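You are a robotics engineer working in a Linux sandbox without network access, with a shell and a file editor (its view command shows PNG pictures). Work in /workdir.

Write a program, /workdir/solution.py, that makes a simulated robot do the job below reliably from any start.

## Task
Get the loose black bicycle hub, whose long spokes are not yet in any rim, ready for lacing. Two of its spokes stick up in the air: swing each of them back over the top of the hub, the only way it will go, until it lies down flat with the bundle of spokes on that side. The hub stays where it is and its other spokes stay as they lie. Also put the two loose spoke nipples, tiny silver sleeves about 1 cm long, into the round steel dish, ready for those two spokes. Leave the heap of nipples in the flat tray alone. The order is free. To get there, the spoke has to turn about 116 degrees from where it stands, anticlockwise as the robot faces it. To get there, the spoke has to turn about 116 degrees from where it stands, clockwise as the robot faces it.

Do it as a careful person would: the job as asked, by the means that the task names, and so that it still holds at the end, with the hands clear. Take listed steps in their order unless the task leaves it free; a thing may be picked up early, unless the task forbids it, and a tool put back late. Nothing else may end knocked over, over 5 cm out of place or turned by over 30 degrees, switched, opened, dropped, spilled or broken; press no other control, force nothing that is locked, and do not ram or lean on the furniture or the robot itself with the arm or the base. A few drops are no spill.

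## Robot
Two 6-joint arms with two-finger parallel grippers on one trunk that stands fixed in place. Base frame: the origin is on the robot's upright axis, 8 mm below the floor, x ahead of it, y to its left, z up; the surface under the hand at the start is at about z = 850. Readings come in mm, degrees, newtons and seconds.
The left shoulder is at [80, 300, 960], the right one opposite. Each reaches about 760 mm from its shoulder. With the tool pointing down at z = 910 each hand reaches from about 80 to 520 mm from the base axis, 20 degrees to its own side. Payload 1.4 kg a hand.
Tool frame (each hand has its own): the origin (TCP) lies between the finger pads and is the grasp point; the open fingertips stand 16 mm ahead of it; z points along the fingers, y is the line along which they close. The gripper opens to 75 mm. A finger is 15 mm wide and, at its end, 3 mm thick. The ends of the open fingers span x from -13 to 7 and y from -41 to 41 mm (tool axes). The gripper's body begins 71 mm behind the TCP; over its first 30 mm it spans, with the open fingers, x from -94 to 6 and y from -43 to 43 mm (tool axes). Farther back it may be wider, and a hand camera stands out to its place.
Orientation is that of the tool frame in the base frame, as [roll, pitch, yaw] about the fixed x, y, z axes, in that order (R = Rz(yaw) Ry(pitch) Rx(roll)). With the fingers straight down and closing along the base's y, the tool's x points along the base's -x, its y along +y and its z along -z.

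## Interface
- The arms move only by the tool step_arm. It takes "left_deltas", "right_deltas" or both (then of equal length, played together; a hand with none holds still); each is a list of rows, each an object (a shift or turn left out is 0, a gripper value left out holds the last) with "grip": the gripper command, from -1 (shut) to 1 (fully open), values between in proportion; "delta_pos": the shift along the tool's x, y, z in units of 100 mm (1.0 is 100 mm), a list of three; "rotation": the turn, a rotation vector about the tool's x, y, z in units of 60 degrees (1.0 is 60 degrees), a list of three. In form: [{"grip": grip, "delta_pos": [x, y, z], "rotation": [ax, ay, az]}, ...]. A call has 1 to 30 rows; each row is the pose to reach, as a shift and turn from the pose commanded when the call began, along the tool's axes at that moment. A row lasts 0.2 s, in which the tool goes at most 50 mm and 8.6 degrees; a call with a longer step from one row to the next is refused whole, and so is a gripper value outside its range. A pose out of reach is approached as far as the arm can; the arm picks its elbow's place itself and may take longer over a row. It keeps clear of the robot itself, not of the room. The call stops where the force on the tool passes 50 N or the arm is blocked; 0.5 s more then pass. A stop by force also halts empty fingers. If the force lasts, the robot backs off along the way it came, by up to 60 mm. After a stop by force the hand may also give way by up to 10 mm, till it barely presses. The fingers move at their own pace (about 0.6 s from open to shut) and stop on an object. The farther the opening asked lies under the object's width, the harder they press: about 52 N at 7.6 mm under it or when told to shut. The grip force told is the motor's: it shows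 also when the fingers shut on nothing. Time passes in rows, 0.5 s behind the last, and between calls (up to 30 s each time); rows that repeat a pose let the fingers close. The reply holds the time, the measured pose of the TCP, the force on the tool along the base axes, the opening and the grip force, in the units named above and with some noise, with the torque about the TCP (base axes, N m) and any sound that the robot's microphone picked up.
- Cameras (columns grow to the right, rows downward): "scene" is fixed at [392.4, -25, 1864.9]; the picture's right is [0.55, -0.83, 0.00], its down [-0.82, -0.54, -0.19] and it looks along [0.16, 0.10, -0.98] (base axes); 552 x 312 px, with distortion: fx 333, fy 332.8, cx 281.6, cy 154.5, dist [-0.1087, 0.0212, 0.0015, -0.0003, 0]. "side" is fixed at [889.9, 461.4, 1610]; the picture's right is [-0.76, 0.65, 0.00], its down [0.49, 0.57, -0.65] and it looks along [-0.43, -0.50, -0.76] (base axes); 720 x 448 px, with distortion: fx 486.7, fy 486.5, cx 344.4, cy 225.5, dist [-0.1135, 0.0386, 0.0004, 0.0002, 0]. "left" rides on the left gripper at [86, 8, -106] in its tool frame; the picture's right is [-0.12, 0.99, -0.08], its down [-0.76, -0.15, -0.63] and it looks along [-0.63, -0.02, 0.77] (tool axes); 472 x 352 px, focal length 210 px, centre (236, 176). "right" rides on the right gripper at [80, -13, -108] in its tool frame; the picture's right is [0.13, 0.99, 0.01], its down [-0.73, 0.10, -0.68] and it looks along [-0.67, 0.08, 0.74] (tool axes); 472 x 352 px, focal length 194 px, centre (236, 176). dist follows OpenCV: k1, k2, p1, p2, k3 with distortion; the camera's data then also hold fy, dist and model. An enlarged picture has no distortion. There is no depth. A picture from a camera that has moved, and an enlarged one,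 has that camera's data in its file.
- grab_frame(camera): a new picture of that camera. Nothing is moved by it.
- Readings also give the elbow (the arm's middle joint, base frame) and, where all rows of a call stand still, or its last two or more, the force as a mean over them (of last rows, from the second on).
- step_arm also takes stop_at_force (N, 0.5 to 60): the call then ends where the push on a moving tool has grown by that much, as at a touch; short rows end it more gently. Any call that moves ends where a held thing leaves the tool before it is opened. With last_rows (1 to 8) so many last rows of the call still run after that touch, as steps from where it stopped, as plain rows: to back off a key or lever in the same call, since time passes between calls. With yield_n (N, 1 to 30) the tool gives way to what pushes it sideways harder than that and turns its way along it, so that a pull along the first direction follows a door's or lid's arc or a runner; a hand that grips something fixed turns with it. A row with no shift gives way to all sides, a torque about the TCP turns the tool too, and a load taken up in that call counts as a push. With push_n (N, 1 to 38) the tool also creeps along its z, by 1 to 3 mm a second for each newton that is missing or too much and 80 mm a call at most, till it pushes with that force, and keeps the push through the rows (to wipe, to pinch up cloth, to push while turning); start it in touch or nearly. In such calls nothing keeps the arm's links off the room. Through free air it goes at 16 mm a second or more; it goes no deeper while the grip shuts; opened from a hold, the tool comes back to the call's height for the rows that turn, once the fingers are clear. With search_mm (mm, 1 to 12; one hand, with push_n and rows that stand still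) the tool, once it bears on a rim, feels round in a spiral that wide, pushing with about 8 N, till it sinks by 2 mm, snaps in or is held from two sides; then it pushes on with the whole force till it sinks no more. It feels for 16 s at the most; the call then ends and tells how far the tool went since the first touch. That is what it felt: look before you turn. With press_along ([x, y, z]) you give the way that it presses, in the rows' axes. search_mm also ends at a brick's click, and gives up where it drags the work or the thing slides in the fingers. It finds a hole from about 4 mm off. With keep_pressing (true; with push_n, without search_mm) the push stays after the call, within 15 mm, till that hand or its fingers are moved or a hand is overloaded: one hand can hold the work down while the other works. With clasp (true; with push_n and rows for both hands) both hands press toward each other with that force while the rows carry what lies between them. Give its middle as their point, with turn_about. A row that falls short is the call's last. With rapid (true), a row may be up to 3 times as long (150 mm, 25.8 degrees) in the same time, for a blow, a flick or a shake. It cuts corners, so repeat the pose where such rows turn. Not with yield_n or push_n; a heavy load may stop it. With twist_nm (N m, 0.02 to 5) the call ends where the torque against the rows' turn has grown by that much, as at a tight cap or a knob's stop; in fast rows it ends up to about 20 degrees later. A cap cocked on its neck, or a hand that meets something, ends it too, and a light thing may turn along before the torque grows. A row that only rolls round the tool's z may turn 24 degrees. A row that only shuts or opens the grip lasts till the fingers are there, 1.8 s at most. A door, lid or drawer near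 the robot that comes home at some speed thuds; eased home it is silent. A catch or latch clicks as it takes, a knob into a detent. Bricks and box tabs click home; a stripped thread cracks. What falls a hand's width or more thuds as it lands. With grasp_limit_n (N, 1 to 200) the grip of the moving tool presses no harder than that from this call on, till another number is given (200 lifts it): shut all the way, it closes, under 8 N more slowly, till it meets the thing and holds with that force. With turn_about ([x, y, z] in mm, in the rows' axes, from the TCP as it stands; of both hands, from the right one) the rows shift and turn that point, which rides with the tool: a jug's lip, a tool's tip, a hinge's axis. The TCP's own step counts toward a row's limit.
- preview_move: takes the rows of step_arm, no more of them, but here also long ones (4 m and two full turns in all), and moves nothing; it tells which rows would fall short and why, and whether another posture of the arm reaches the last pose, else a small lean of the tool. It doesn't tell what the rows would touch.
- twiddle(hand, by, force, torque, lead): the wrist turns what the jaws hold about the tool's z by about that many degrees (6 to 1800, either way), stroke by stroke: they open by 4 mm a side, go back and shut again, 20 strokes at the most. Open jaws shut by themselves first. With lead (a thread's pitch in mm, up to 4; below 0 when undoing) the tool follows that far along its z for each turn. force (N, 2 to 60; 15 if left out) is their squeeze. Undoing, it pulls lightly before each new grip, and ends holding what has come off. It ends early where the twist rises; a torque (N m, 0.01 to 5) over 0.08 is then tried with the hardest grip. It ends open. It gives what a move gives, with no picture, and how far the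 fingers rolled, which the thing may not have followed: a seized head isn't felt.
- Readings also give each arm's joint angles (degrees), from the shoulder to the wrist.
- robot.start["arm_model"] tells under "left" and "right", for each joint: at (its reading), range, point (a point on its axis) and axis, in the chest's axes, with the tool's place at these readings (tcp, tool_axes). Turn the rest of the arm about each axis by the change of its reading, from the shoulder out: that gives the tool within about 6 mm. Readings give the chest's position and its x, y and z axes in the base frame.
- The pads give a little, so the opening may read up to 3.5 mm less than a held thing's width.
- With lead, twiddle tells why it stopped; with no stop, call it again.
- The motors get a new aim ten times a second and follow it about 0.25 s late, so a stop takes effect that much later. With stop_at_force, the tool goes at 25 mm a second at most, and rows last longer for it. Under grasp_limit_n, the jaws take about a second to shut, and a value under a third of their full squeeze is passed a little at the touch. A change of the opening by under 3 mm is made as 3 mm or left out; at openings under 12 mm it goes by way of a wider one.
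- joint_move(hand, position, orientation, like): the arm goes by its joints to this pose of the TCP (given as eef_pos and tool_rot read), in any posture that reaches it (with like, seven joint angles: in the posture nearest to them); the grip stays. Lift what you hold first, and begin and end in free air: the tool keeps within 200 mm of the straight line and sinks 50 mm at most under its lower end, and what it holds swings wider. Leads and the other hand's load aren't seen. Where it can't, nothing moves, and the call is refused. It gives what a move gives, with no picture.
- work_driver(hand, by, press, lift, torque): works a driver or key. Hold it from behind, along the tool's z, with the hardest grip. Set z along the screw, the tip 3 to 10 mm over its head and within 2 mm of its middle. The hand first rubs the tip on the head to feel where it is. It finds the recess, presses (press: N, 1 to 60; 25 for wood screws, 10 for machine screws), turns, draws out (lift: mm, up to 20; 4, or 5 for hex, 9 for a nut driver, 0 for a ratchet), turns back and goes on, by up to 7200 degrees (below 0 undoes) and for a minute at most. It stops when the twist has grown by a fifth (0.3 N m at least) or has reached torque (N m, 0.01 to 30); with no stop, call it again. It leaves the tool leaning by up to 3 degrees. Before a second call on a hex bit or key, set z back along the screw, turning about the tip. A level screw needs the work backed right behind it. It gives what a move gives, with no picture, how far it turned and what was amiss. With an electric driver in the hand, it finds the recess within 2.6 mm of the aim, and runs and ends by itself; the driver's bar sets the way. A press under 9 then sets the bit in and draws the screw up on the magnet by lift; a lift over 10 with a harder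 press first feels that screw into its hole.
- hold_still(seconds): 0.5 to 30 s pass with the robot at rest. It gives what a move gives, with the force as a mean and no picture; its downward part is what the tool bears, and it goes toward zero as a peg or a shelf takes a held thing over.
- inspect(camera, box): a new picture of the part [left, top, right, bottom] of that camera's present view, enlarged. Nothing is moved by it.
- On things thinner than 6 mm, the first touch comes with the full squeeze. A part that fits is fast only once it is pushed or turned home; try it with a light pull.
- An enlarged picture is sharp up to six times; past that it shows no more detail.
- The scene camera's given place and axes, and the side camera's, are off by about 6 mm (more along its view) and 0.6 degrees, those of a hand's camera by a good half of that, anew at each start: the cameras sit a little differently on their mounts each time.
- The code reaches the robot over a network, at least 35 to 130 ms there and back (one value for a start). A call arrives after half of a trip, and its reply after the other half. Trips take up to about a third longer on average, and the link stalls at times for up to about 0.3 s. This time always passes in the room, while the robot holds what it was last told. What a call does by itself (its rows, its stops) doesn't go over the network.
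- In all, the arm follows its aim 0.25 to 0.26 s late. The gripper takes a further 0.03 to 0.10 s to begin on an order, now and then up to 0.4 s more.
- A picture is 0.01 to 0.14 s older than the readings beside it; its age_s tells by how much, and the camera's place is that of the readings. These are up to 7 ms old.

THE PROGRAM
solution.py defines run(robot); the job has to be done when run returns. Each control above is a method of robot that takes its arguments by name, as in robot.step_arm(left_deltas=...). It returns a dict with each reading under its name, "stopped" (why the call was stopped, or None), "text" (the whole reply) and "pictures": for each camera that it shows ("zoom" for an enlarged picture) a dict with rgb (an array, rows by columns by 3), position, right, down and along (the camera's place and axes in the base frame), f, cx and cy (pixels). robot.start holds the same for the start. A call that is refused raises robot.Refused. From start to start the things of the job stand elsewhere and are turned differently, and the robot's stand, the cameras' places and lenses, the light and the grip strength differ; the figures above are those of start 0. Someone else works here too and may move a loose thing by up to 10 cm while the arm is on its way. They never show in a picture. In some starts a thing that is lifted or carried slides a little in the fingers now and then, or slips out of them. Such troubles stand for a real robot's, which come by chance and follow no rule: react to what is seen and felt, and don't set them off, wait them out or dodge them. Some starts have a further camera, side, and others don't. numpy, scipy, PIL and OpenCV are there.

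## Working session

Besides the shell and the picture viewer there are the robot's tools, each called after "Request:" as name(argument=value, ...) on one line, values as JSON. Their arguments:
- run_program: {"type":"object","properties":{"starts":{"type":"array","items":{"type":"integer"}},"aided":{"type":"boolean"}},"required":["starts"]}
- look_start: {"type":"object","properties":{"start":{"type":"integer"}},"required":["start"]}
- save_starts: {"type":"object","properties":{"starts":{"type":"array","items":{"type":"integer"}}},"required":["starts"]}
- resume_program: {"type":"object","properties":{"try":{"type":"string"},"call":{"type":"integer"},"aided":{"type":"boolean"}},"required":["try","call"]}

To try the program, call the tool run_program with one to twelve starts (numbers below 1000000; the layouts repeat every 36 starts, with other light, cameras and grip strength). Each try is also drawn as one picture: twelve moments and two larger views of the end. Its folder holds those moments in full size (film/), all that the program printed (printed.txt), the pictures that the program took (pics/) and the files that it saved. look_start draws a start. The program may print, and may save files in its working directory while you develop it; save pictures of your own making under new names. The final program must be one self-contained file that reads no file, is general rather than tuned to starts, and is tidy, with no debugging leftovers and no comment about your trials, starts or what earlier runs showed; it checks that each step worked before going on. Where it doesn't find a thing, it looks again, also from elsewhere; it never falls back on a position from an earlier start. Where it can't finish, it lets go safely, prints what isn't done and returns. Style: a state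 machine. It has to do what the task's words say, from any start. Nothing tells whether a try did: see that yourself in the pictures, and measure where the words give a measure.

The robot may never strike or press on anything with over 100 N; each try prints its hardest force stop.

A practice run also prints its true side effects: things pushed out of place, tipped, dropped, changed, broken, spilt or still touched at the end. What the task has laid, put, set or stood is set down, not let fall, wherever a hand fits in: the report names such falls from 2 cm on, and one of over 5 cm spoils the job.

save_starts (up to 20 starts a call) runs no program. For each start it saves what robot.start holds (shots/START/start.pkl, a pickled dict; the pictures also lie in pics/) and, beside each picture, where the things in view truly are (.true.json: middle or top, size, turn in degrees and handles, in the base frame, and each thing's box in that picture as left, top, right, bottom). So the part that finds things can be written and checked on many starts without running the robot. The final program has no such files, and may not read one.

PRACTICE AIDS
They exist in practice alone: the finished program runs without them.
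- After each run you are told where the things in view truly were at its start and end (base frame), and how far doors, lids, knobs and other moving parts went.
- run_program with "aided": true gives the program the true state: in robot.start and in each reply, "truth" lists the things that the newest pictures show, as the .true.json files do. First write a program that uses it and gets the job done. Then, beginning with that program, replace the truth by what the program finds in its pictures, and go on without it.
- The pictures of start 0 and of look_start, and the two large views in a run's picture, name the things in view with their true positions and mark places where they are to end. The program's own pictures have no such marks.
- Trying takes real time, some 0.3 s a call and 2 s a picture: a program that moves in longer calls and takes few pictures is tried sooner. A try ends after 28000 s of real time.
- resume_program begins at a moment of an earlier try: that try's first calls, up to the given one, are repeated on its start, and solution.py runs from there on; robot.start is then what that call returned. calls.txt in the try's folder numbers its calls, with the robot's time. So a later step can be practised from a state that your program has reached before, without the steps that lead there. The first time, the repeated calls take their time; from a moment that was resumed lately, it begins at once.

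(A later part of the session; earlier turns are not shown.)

```bash
cd /workdir && ls && ls runs runs/006_start1 && cat runs/006_start1/out.txt
```

```text
a1.py
a2.py
cal.pkl
dev.py
devlog.py
e1.py
e2.py
e3.py
hub0.py
lib0.py
mont.py
pics
runs
shots
solution.py
src
start0
t1.py
t2.py
t3.py
t4.py
t5.py
t6.py
t7.py
t8.py
truth.py
v
runs:
003_start0
004_start1
005_start0
005_start1
006_start1

runs/006_start1:
calls.txt
film
film.png
log.pkl
out.txt
pics
printed.txt
solution.py
[-3.4  1.8 10. ] 0.7116243
[ 2.6 -2.4  2.4] 0.5842724
0.8538115847245838 [631.1  63.2 748.8] 0.97
park [ 304.7  367.9 1044. ] [ 0.7 -0.2  0.5 -2.1  1.8  0.8]
park [ 306.  -367.1 1044.3] [-0.4  0.  -0.6 -0.8 -1.   1. ]
margin 56.14501909190673
track err [ 0.2  0.5  0.3  0.7  2.9 -2.4]
right 0.68 [634.2  34.4 763.8] 0.933 [  0.4  -0.4  -0.2  -1.5   3.   -2.4   0.6   0.4 -10.1] [ 1.8 -1.2  4.2 -6.8  8.2 14.9]
margin 70.5550884004014
track err [ 0.2 -0.6 -0.1 -0.1 -1.9  6.1]
right 0.66 [630.2  26.  771.9] 0.918 [  0.2  -0.4  -0.4  -1.4   2.9  -2.9   1.1  -2.  -12.8] [-0.3 -0.3  0.  -0.4 -5.  -0.1]
margin -11.603968076644469
margins [33.6 35.6 37.6 39.8 42.1 44.5 46.9 49.5 52.1 54.8 57.5 60.2 62.8 65.5 65.9 60.8 56.  51.3 46.8 42.6 38.5 34.6 30.8 27.  23.4 19.7]
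[ 0.  -0.1  0.2  0.3  0.9  0.8]
pre 0.7420815103604356 [ 7.3  5.  -4.9]
[(-131.8, [651.0, 35.0, 765.0]), (131.8, [596.0, -2.0, 769.0])]
8.0 [-0.3  0.5 -0.1 -1.7  1.1 -4.4] [(-131.8, [651.0, 35.0, 766.0]), (113.8, [596.0, -2.0, 769.0])]
-16.0 [-0.2 -0.2 -0.1  2.2 -0.3  1. ] [(-131.8, [651.0, 35.0, 766.0]), (60.0, [596.0, -2.0, 769.0])]
-40.0 [ 0.   0.1  0.  -2.1 -0.9 -1.7] [(-131.8, [651.0, 35.0, 766.0]), (3.7, [596.0, -2.0, 769.0])]
-64.0 [-0.1  0.4  0.1 -1.6  0.2 -3. ] [(-131.8, [651.0, 35.0, 766.0]), (3.7, [596.0, -2.0, 769.0])]
-88.0 [ 0.1 -1.2  0.   6.5  1.4  6. ] [(-131.8, [651.0, 35.0, 766.0]), (3.8, [596.0, -2.0, 769.0])]
10 [ 609.7 -198.3  765. ] [(-131.8, [651.0, 35.0, 766.0]), (3.8, [596.0, -2.0, 769.0])]
20 [ 600.6 -198.5  765.5] [(-131.8, [651.0, 35.0, 766.0]), (3.8, [596.0, -2.0, 769.0])]
30 [ 589.6 -198.3  765.6] [(-131.8, [651.0, 35.0, 766.0]), (3.8, [596.0, -2.0, 769.0])]
45 [ 574.8 -197.7  765.8] [(-131.8, [651.0, 35.0, 766.0]), (3.8, [596.0, -2.0, 769.0])]
touch 14 [ 2.7  1.6 15.6] read 742.1 [2.3, 0.1, 3.7]
touch 10 [ 2.7  1.3 15.6] read 742.1 [-4.4, -1.5, 3.8]
touch 6 [ 2.7  1.4 15.4] read 741.9 [-0.5, -0.6, 6.7]
touch 2 [ 3.2  0.7 15.7] read 742.2 [-4.1, -0.5, 7.4]
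touch -2 [ 3.2  1.1 15.6] read 742.1 [-4.3, -0.7, 10.0]
touch -6 [ 3.2  1.4 15.3] read 741.8 [-1.9, -0.6, 15.1]
touch -10 [ 3.2  1.  15.3] read 741.8 [-3.7, -0.2, 14.5]
touch -14 [ 3.2  0.8 15.2] read 741.7 [-2.7, -0.1, 16.4]
touch -18 [ 3.1  1.1 15.1] read 741.6 [-4.0, -1.9, 19.1]
margin 52.77174096901521
track err [ 0.3  0.5 -0.2 -3.2 -1.7 -3.9]
left 0.70 [626.8  17.8 776.8] 0.905 [  0.2  -0.4  -0.2  -1.4  -1.    1.    0.7   0.6 -14.4] [-0.9 -2.1 -1.1 -1.6  4.1 18.1]
margin 58.660439550907654
track err [-0.3 -0.2 -0.1  0.5 -0.8  3.6]
left 0.78 [625.8  17.3 778. ] 0.901 [ -0.1  -0.4  -0.4  -1.4  -1.1   1.    1.3   1.3 -12.8] [-0.1 -0.  -0.4 -0.3 -3.4 -1. ]
margin 33.32369419961567
track err [-0.6  0.1 -0.5  2.4 -3.  -0.7]
left 0.67 [624.6  20.4 777.1] 0.902 [  0.2   0.1  -0.1  -2.   -1.    0.9   0.9  -0.7 -16.5] [ 0.1  0.1  0.3  0.7 -0.8 -1.6]
margins [43.5 44.2 44.8 45.5 46.2 47.  47.9 48.8 49.7 50.8 51.9 53.  54.1 55.2 56.3 57.4 58.3 57.9 53.8 49.9 46.2 42.6 39.2 35.8 32.6 29.3]
[ 0.3  0.1 -0.4 -0.5  0.3 -1.2]
pre 0.41825069953737304 [-9.4  2.4 11.3]
[(-131.8, [651.0, 35.0, 766.0]), (3.8, [596.0, -2.0, 769.0])]
0.0 [ 0.1  0.3 -0.1 -0.3  0.5 -3.9] [(-113.2, [651.0, 35.0, 766.0]), (3.8, [596.0, -2.0, 769.0])]
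22.0 [ 0.2  0.2  0.1 -0.3 -0.5 -0.1] [(-86.0, [651.0, 35.0, 766.0]), (3.8, [596.0, -2.0, 769.0])]
44.0 [-0.2 -0.4  0.2  1.   0.7  2.3] [(-63.4, [651.0, 35.0, 766.0]), (3.8, [596.0, -2.0, 769.0])]
66.0 [ 0.1  0.6 -0.3 -1.6 -3.2 -3.6] [(-38.6, [651.0, 35.0, 766.0]), (3.8, [596.0, -2.0, 769.0])]
88.0 [ 0.1 -0.8  0.3  2.8  2.1  3.6] [(-15.7, [651.0, 35.0, 766.0]), (3.9, [596.0, -2.0, 769.0])]
10 [664.9 240.2 764.4] [(-15.7, [651.0, 35.0, 766.0]), (3.9, [596.0, -2.0, 769.0])]
20 [658.  240.6 765.2] [(-15.7, [651.0, 35.0, 766.0]), (3.9, [596.0, -2.0, 769.0])]
30 [647.3 240.9 767.2] [(-15.7, [651.0, 35.0, 766.0]), (3.9, [596.0, -2.0, 769.0])]
45 [634.8 241.6 767.5] [(-15.7, [651.0, 35.0, 766.0]), (3.9, [596.0, -2.0, 769.0])]
touch 14 [ 1.8 -0.1 15. ] read 747.7 [-2.9, 0.6, 2.3]
touch 10 [ 1.7  0.2 10.5] read 743.1 [0.3, 0.7, 2.7]
touch 6 [2.  0.1 9.7] read 742.3 [-0.6, 0.1, 3.8]
touch 2 [2.  0.3 9.6] read 742.2 [-2.6, -0.2, 5.7]
touch -2 [ 1.9 -0.2  9.5] read 742.1 [-2.4, 0.3, 7.6]
touch -6 [2.  0.4 9.4] read 742.0 [-2.0, 0.3, 9.4]
touch -10 [2.1 0.3 9.3] read 741.9 [-2.6, 0.7, 12.5]
touch -14 [2.1 0.2 9.2] read 741.8 [-3.9, 1.7, 15.1]
touch -18 [ 2.2 -0.2  8.9] read 741.6 [-4.7, 0.6, 17.3]
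```

```bash
cd /workdir && cat src/10_base.py src/20_hub.py src/30_mount.py
```

```text
"""Lay the two standing spokes of a loose hub flat and put two loose nipples into the steel dish.

Lengths are in mm and angles in degrees. Poses are 4 x 4 matrices.
"""
import itertools

import cv2
import numpy as np
from scipy.ndimage import maximum_filter
from scipy.optimize import least_squares
from scipy.spatial.transform import Rotation


# ---------------------------------------------------------------- geometry

UP = np.array([0.0, 0.0, 1.0])


def unit(v):
    v = np.asarray(v, float)
    return v / np.linalg.norm(v, axis=-1, keepdims=True)


def sin(angle):
    return np.sin(np.radians(angle))


def cos(angle):
    return np.cos(np.radians(angle))


def atan2(y, x):
    return np.degrees(np.arctan2(y, x))


def wrap(angle):
    return (angle + 180.0) % 360.0 - 180.0


def level(heading):
    """The level unit vector with this heading."""
    return np.stack([cos(heading), sin(heading), np.zeros_like(heading, float)], -1)


def turn(rotvec):
    return Rotation.from_rotvec(rotvec, degrees=True).as_matrix()


def rotvec(rotation):
    return Rotation.from_matrix(rotation).as_rotvec(degrees=True)


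def pose_of(rotation, position):
    rotation, position = np.asarray(rotation), np.asarray(position)
    pose = np.zeros(np.broadcast_shapes(rotation.shape[:-2], position.shape[:-1]) + (4, 4))
    pose[..., :3, :3], pose[..., :3, 3], pose[..., 3, 3] = rotation, position, 1.0
    return pose


def inverse(pose):
    return np.linalg.inv(pose)


def apply(pose, points):
    """Points carried by one pose, or by each of many."""
    points = np.asarray(points, float)
    shift = pose[:3, 3] if pose.ndim == 2 else pose[:, None, :3, 3]
    return points @ np.swapaxes(pose[..., :3, :3], -1, -2) + shift


def shifted(pose, shift):
    return pose_of(pose[..., :3, :3], pose[..., :3, 3] + shift)


def nudged(pose, step):
    """The pose turned about its own origin by step[:3] and shifted by step[3:]."""
    step = np.asarray(step, float)
    return pose_of(turn(step[..., :3]) @ pose[..., :3, :3], pose[..., :3, 3] + step[..., 3:])


def step_between(start, end):
    """The step that nudges one pose into another."""
    return np.r_[rotvec(end[:3, :3] @ start[:3, :3].T), end[:3, 3] - start[:3, 3]]


def box_corners(xs, ys, zs):
    return np.array(list(itertools.product(xs, ys, zs)), float)


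def circle(centre, radius, count=24):
    return centre + radius * level(np.arange(count) * 360.0 / count)


# ---------------------------------------------------------------- pictures

TIP = 16.0  # how far the fingertips stand ahead of the TCP
FINGER_SECTIONS = (  # z, least x, greatest x and thickness of a finger, in the tool frame
    (16, -5, 5, 3.3), (0, -17, 5, 6.3), (-10, -24, 5, 8.5), (-20, -31, 5, 12.6), (-40, -60, 6, 23),
    (-52, -94, 7, 32), (-66, -94, 7, 32))


def gripper_parts(gap):
    """The gripper as convex pieces, each given by its corners in the tool frame."""
    parts = [box_corners((-94, 7), (-44, 44), (-68, -85)), box_corners((-94, -12), (-32, 32), (-85, -150))]
    for side in (-1, 1):
        rings = [box_corners((x0, x1), (side * gap / 2, side * (gap / 2 + thick)), (z,))
                 for z, x0, x1, thick in FINGER_SECTIONS]
        parts += [np.vstack(pair) for pair in zip(rings, rings[1:])]
    return parts


def blur(image, sigma):
    return cv2.GaussianBlur(image, (0, 0), sigma)


def disc(diameter):
    size = max(3, int(diameter) | 1)
    return cv2.getStructuringElement(cv2.MORPH_ELLIPSE, (size, size))


def sample(image, pixels):
    """The image's values at an array of pixels; zero outside it."""
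    flat = np.clip(pixels, -9, 9999).astype(np.float32).reshape(-1, 2)
    grid = np.resize(flat, (len(flat) // 1024 + 1, 1024, 2))
    values = cv2.remap(image, grid, None, cv2.INTER_LINEAR).reshape((-1,) + image.shape[2:])
    return values[:len(flat)].reshape(pixels.shape[:-1] + image.shape[2:])


def peaks(image, spacing, count):
    """The pixels of the highest local maxima."""
    rows, cols = np.nonzero((image == maximum_filter(image, int(spacing) | 1)) & (image > 0))
    order = np.argsort(-image[rows, cols])[:count]
    return np.stack([cols[order], rows[order]], -1).astype(float)


class View:
    """A picture with its camera; `free` marks the pixels that the robot does not hide."""

    def __init__(self, camera, picture):
        self.camera = camera
        self.rgb = np.asarray(picture["rgb"], np.float32)
        self.size = np.array(self.rgb.shape[1::-1])
        axes = np.array([picture["right"], picture["down"], picture["along"]], float).T
        self.pose = pose_of(Rotation.from_matrix(axes).as_matrix(), picture["position"])
        self.f = float(picture["f"])
        self.centre = np.array([picture["cx"], picture["cy"]], float) - 0.5
        self.radial = picture["dist"][:2] if picture.get("dist") is not None else None
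        self.free = np.ones(self.rgb.shape[:2], np.uint8)

    @property
    def origin(self):
        return self.pose[:3, 3]

    def _bulge(self, plane):
        if self.radial is None:
            return 1.0
        r2 = np.minimum((plane ** 2).sum(-1, keepdims=True), 1.5)
        return 1.0 + r2 * (self.radial[0] + r2 * self.radial[1])

    def pixels(self, points):
        """Where points given in the camera's own frame show."""
        plane = points[..., :2] / np.maximum(points[..., 2:], 1.0)
        return self.centre + self.f * plane * self._bulge(plane)

    def project(self, points):
        return self.pixels(apply(inverse(self.pose), points))

    def rays(self, pixels):
        plane = seen = (np.asarray(pixels, float) - self.centre) / self.f
        for _ in range(4):
            plane = seen / self._bulge(plane)
        return unit(np.concatenate([plane, np.ones_like(plane[..., :1])], -1)) @ self.pose[:3, :3].T

    def on_level(self, pixels, height):
        """Where these pixels lie on the level plane at this height."""
        rays = self.rays(pixels)
        return self.origin + rays * (height - self.origin[2]) / np.minimum(rays[..., 2:], -1e-3)

    def px_per_mm(self, point):
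        return self.f / max((point - self.origin) @ self.pose[:3, 2], 1.0)

    def sees(self, points):
        ahead = (np.asarray(points) - self.origin) @ self.pose[:3, 2] > 20
        return ahead & (sample(self.free.astype(np.float32), self.project(points)) > 0.99)

    def hide(self, corners):
        """Mark what lies behind a convex body with these corners as hidden."""
        own = apply(inverse(self.pose), corners)
        if own[:, 2].max() > 10:
            own[:, 2] = np.maximum(own[:, 2], 10)
            cv2.fillConvexPoly(self.free, cv2.convexHull(np.int32(self.pixels(own).round())), 0)


# ---------------------------------------------------------------- finding the hub
# Hub frame: the origin is the middle of the axle, x runs along the axle and z points up.
# The hub's sizes are nominal; its true scale is measured.

SPOKE_LENGTH = 280.0
SPOKE_THICKNESS = 2.0
HOLE_RADIUS = 23.6
FLANGE_RADIUS = 29.0
AXLE_HEIGHT = 33.0  # above the bench; the hub rests on a cloth
HOLE_ROWS = (  # x of the spoke heads, angle of the first hole, and how far each lying spoke splays along x
    (-33.8, 10, (-19.1, -26.2, -20.3, -15.4, -11.1, -6.6, -1.2, -1.8, -10.1)),
    (-28.8, 230, (0.4, 0.5, 1.7, 2.8, 3.9, 5.1, 5.1, 3.5)),
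    (28.8, 20, (-3.5, -4.9, -5.0, -4.1, -2.7, -2.0, -0.2, -0.6)),
    (33.8, 0, (14.8, 20.1, 28.0, 19.2, 13.1, 6.9, 0.4, 2.0, 8.0)))
WORKSPACE = np.array([[200.0, -650.0, 620.0], [900.0, 650.0, 1000.0]])


def hole(x, angle):
    return np.array([x, HOLE_RADIUS * cos(angle), HOLE_RADIUS * sin(angle)])


def lying_spokes():
    """Head and tip of each spoke of the two bundles."""
    for x, first, splays in HOLE_ROWS:
        for i, splay in enumerate(splays):
            head = hole(x, first + 40 * i)
            along = SPOKE_LENGTH * sin(splay)
            drop = 1.0 - FLANGE_RADIUS - head[2]
            out = np.sqrt(SPOKE_LENGTH ** 2 - along ** 2 - drop ** 2)
            yield head, head + [along, out if head[1] > 1 else -out, drop]


class Spoke:
    """A spoke that sticks up. Its angle counts from upright toward the hub's y."""

    def __init__(self, x, hole_angle, standing):
        self.head = hole(x, hole_angle)
        self.standing = standing
        self.side = np.sign(self.head[1])
        self.flat = self.side * (90 + atan2(self.head[2] + FLANGE_RADIUS - 1.0, SPOKE_LENGTH))

    def direction(self, angle):
        inward = np.full_like(angle, -0.036 * np.sign(self.head[0]), float)
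        return unit(np.stack([inward, sin(angle), cos(angle)], -1))

    def point(self, angle, reach):
        return self.head + np.asarray(reach, float)[..., None] * self.direction(angle)


BUNDLES = np.array(list(lying_spokes()))
SPOKES = (Spoke(-28.8, 190, 31.9), Spoke(28.8, 340, -21.7))
HUB_BODY = np.array([[x, r * cos(a), r * sin(a)] for x, r in ((-70, 11), (-34, 30), (34, 30), (70, 11))
                     for a in range(0, 360, 30)])


def along_lines(lines, shares):
    return (lines[:, :1] + (lines[:, 1:] - lines[:, :1]) * np.asarray(shares)[:, None]).reshape(-1, 3)


def darkness(view, width):
    """By what share each pixel is darker than its surroundings, in stripes up to this wide."""
    grey = blur(view.rgb[..., :2].mean(-1), 0.5) + 12.0
    dark = 1.0 - grey / cv2.morphologyEx(grey, cv2.MORPH_CLOSE, disc(width))
    return dark * cv2.erode(view.free, disc(5))


class HubMatcher:
    """Fits the hub's outline of thin dark spokes to one picture.

    A placing is the hub's pose in the camera's frame, at the hub's nominal size.
    """

    def __init__(self, view, distance, lines):
        self.view, self.lines = view, lines
        self.zoom = view.f / distance
        self.thin = darkness(view, max(5, 9 * self.zoom))
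        self.thick = blur(darkness(view, min(75 * self.zoom, 61)), max(1.0, 6 * self.zoom))
        dx, dy = (cv2.Sobel(blur(self.thin, max(0.5, 0.6 * self.zoom)), -1, *order) / 8 for order in ((1, 0), (0, 1)))
        strength = dx * dx + dy * dy + (0.03 / max(1.0, self.zoom)) ** 2
        self.grain = np.dstack([(dy * dy - dx * dx) / strength, -2 * dx * dy / strength])

    def guesses_anywhere(self):
        """Placings of a level hub on each dark spot that has thin lines round it."""
        view = self.view
        spots = peaks(self.thick * blur(np.linalg.norm(self.grain, axis=-1), 60 * self.zoom), 25 * self.zoom, 40)
        offsets = (view.rays(spots)[:, None] * np.geomspace(200, 2000, 32)[:, None]).reshape(-1, 3)
        fits = np.zeros(len(offsets), bool)
        for scale in (0.85, 1.0, 1.15):
            places = view.origin + scale * offsets
            fits |= ((places > WORKSPACE[0]) & (places < WORKSPACE[1])).all(-1)
        poses = pose_of(turn(np.arange(-90, 90, 6)[:, None] * UP)[:, None], view.origin + offsets[fits])
        return inverse(view.pose) @ poses.reshape(-1, 4, 4)

    def _rough_scores(self, placings, grain):
        """How well the picture's grain runs along the spokes, with a dark body between them."""
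        view, lines = self.view, self.lines
        pixels = view.pixels(apply(placings, along_lines(lines, (0.25, 0.5, 0.72, 0.92, 1.2))))
        pixels = pixels.reshape(len(placings), len(lines), -1, 2)
        run = unit(pixels[:, :, 2] - pixels[:, :, 1] + 1e-6)
        doubled = np.stack([run[..., 0] ** 2 - run[..., 1] ** 2, 2 * run[..., 0] * run[..., 1]], -1)
        agreement = (sample(grain, pixels) * doubled[:, :, None]).sum(-1).mean(1)
        body = sample(self.thick, view.pixels(apply(placings, [[-30, 0, 0], [0, 0, 0], [30, 0, 0]]))).mean(-1)
        return agreement @ [0.25, 0.25, 0.25, 0.25, -0.3] + 0.25 * body

    def _shortlist(self, placings, count):
        """The best few placings that differ from each other, improved by random search."""
        rng = np.random.default_rng(0)
        grain = blur(self.grain, max(1.0, 7 * self.zoom))
        scores = np.concatenate([self._rough_scores(placings[i:i + 2000], grain)
                                 for i in range(0, len(placings), 2000)])
        marks = self.view.pixels(apply(placings, [[0, -280, 0], [0, 280, 0], [0, 0, 0]]))
        for _ in range(count):
            index = scores.argmax()
            best = placings[index]
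            scores[np.linalg.norm(marks - marks[index], axis=-1).max(-1) < 30 * self.zoom] = -9
            for spread in (1.0, 0.7, 0.4):
                steps = rng.normal(size=(200, 6)) * spread * [2.5, 2.5, 2.5, 8, 8, 0]
                steps[:, 3:] += rng.normal(size=(200, 1)) * spread * 0.04 * best[:3, 3]
                elite = np.argsort(-self._rough_scores(nudged(best, steps), grain))[:10]
                best = nudged(best, steps[elite].mean(0))
            yield best

    def _refine(self, placing, coarseness, rounds):
        """Gauss-Newton steps that make a drawing of the spokes agree with the picture."""
        view = self.view
        spacing = max(1.0, coarseness * self.zoom)
        points = along_lines(self.lines, np.linspace(0.1, 0.97, int(np.clip(400 * self.zoom / spacing, 40, 300))))
        pixels = view.pixels(apply(placing, points))
        low, high = np.maximum(pixels.min(0) - 8 * spacing, 0), np.minimum(pixels.max(0) + 8 * spacing, view.size - 1)
        width, height = ((high - low) / spacing).astype(int)
        if min(width, height) < 12:
            return placing, 0.0
        grid = low + spacing * np.dstack(np.meshgrid(np.arange(width), np.arange(height)))

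        def cover(pose):
            own = apply(pose, points).reshape(len(self.lines), -1, 3)
            at = (view.pixels(own) - low) / spacing
            ink = np.linalg.norm(np.gradient(at, axis=1), axis=-1) * SPOKE_THICKNESS * view.f / spacing
            inside = (own[..., 2] > 30) & ((at >= 0) & (at < [width - 1, height - 1])).all(-1)
            at, ink = at[inside], ink[inside] / own[..., 2][inside]
            cell = at.astype(int)
            (a, b), index = (at - cell).T, cell @ [1, width]
            shares = np.r_[ink * (1 - a) * (1 - b), ink * a * (1 - b), ink * (1 - a) * b, ink * a * b]
            sums = np.bincount(np.r_[index, index + 1, index + width, index + width + 1], shares, width * height)
            return 1 - np.exp(-blur(sums.reshape(height, width).astype(np.float32), 0.7))

        def band(image):
            return blur(image, 0.8) - blur(image, 3.0)

        region = cv2.dilate(np.uint8(cover(placing) > 0.02), disc(7))
        cv2.fillConvexPoly(region, cv2.convexHull(np.int32((view.pixels(apply(placing, HUB_BODY)) - low) / spacing)), 0)
        region = region * cv2.erode(sample(view.free, grid), disc(5)) > 0
        if region.sum() < 100:
            return placing, 0.0
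        seen = unit(band(sample(blur(self.thin, 0.5 * spacing), grid))[region] + 1e-9)

        def drawn(pose):
            return unit(band(cover(pose))[region] + 1e-9)

        mm = 0.3 * spacing / self.zoom
        probes = np.diag([0.4 * mm] * 3 + [mm] * 3)
        probes[5, 3:] = placing[:3, 3] * mm / 150
        now = drawn(placing)
        for _ in range(rounds):
            slopes = np.array([drawn(nudged(placing, probe)) - now for probe in probes])
            normal = slopes @ slopes.T
            step = np.linalg.solve(normal + (0.002 * np.trace(normal) + 1e-12) * np.eye(6),
                                   slopes @ (seen - now * (now @ seen))) @ probes
            trials = [(drawn(pose), pose) for pose in (nudged(placing, gain * step) for gain in (1, 2.5, 6))]
            then, pose = max(trials, key=lambda trial: trial[0] @ seen)
            if (then - now) @ seen < 2e-4:
                break
            now, placing = then, pose
        return placing, float(now @ seen)

    def best(self, guesses, *favourites):
        """The placing that fits best, starting from these guesses, and its correlation with the picture."""
        found = (np.eye(4), 0.0)
        for placing in itertools.chain(favourites, self._shortlist(guesses, 5) if len(guesses) else ()):
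            for coarseness in (6.0, 3.0, 1.5, 1.0):
                placing, score = self._refine(placing, coarseness, 12)
            if score > found[1]:
                found = (placing, score)
            if score > 0.75:
                break
        return found


# ---------------------------------------------------------------- finding the fingers

def mount_shift(view, tool, gap):
    """How far a hand camera sits from its stated place (tool axes), judged by the outline of the open fingers.

    Also returns how clearly the outline shows, from 0 to 1.
    """
    z, back, front, thick = np.transpose(FINGER_SECTIONS[:4])
    edge = np.r_[np.c_[front, gap / 2 + thick, z][::-1], [[front[0], gap / 2, z[0]]], np.c_[back, 0 * z + gap / 2, z]]
    lines = np.concatenate([np.stack([e[:-1], e[1:]], 1) for e in (edge, edge[::-1] * [1, -1, 1])])
    zoom = view.px_per_mm(tool[:3, 3])
    run = unit(np.diff(view.project(apply(tool, lines)), axis=1))
    outward = np.repeat(run[:, 0, ::-1] * [-1, 1], 8, axis=0)
    points = along_lines(lines, np.linspace(0.06, 0.94, 8))
    light = np.log(view.rgb.max(-1) + 10.0)
    shift, scores = np.zeros(3), np.zeros(1)
    for step, count in ((2.0, 8), (0.6, 5), (0.2, 5)):
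        trials = shift + step * box_corners(*[range(-count, count + 1)] * 3)
        pixels = view.project(apply(tool, points - trials[:, None]))
        soft, reach = blur(light, max(0.6, 0.4 * step * zoom)), outward * max(0.7, 0.6 * step) * zoom
        scores = np.tanh(1.5 * (sample(soft, pixels + reach) - sample(soft, pixels - reach))).mean(-1)
        shift = trials[scores.argmax()]
    return shift, scores.max()
```

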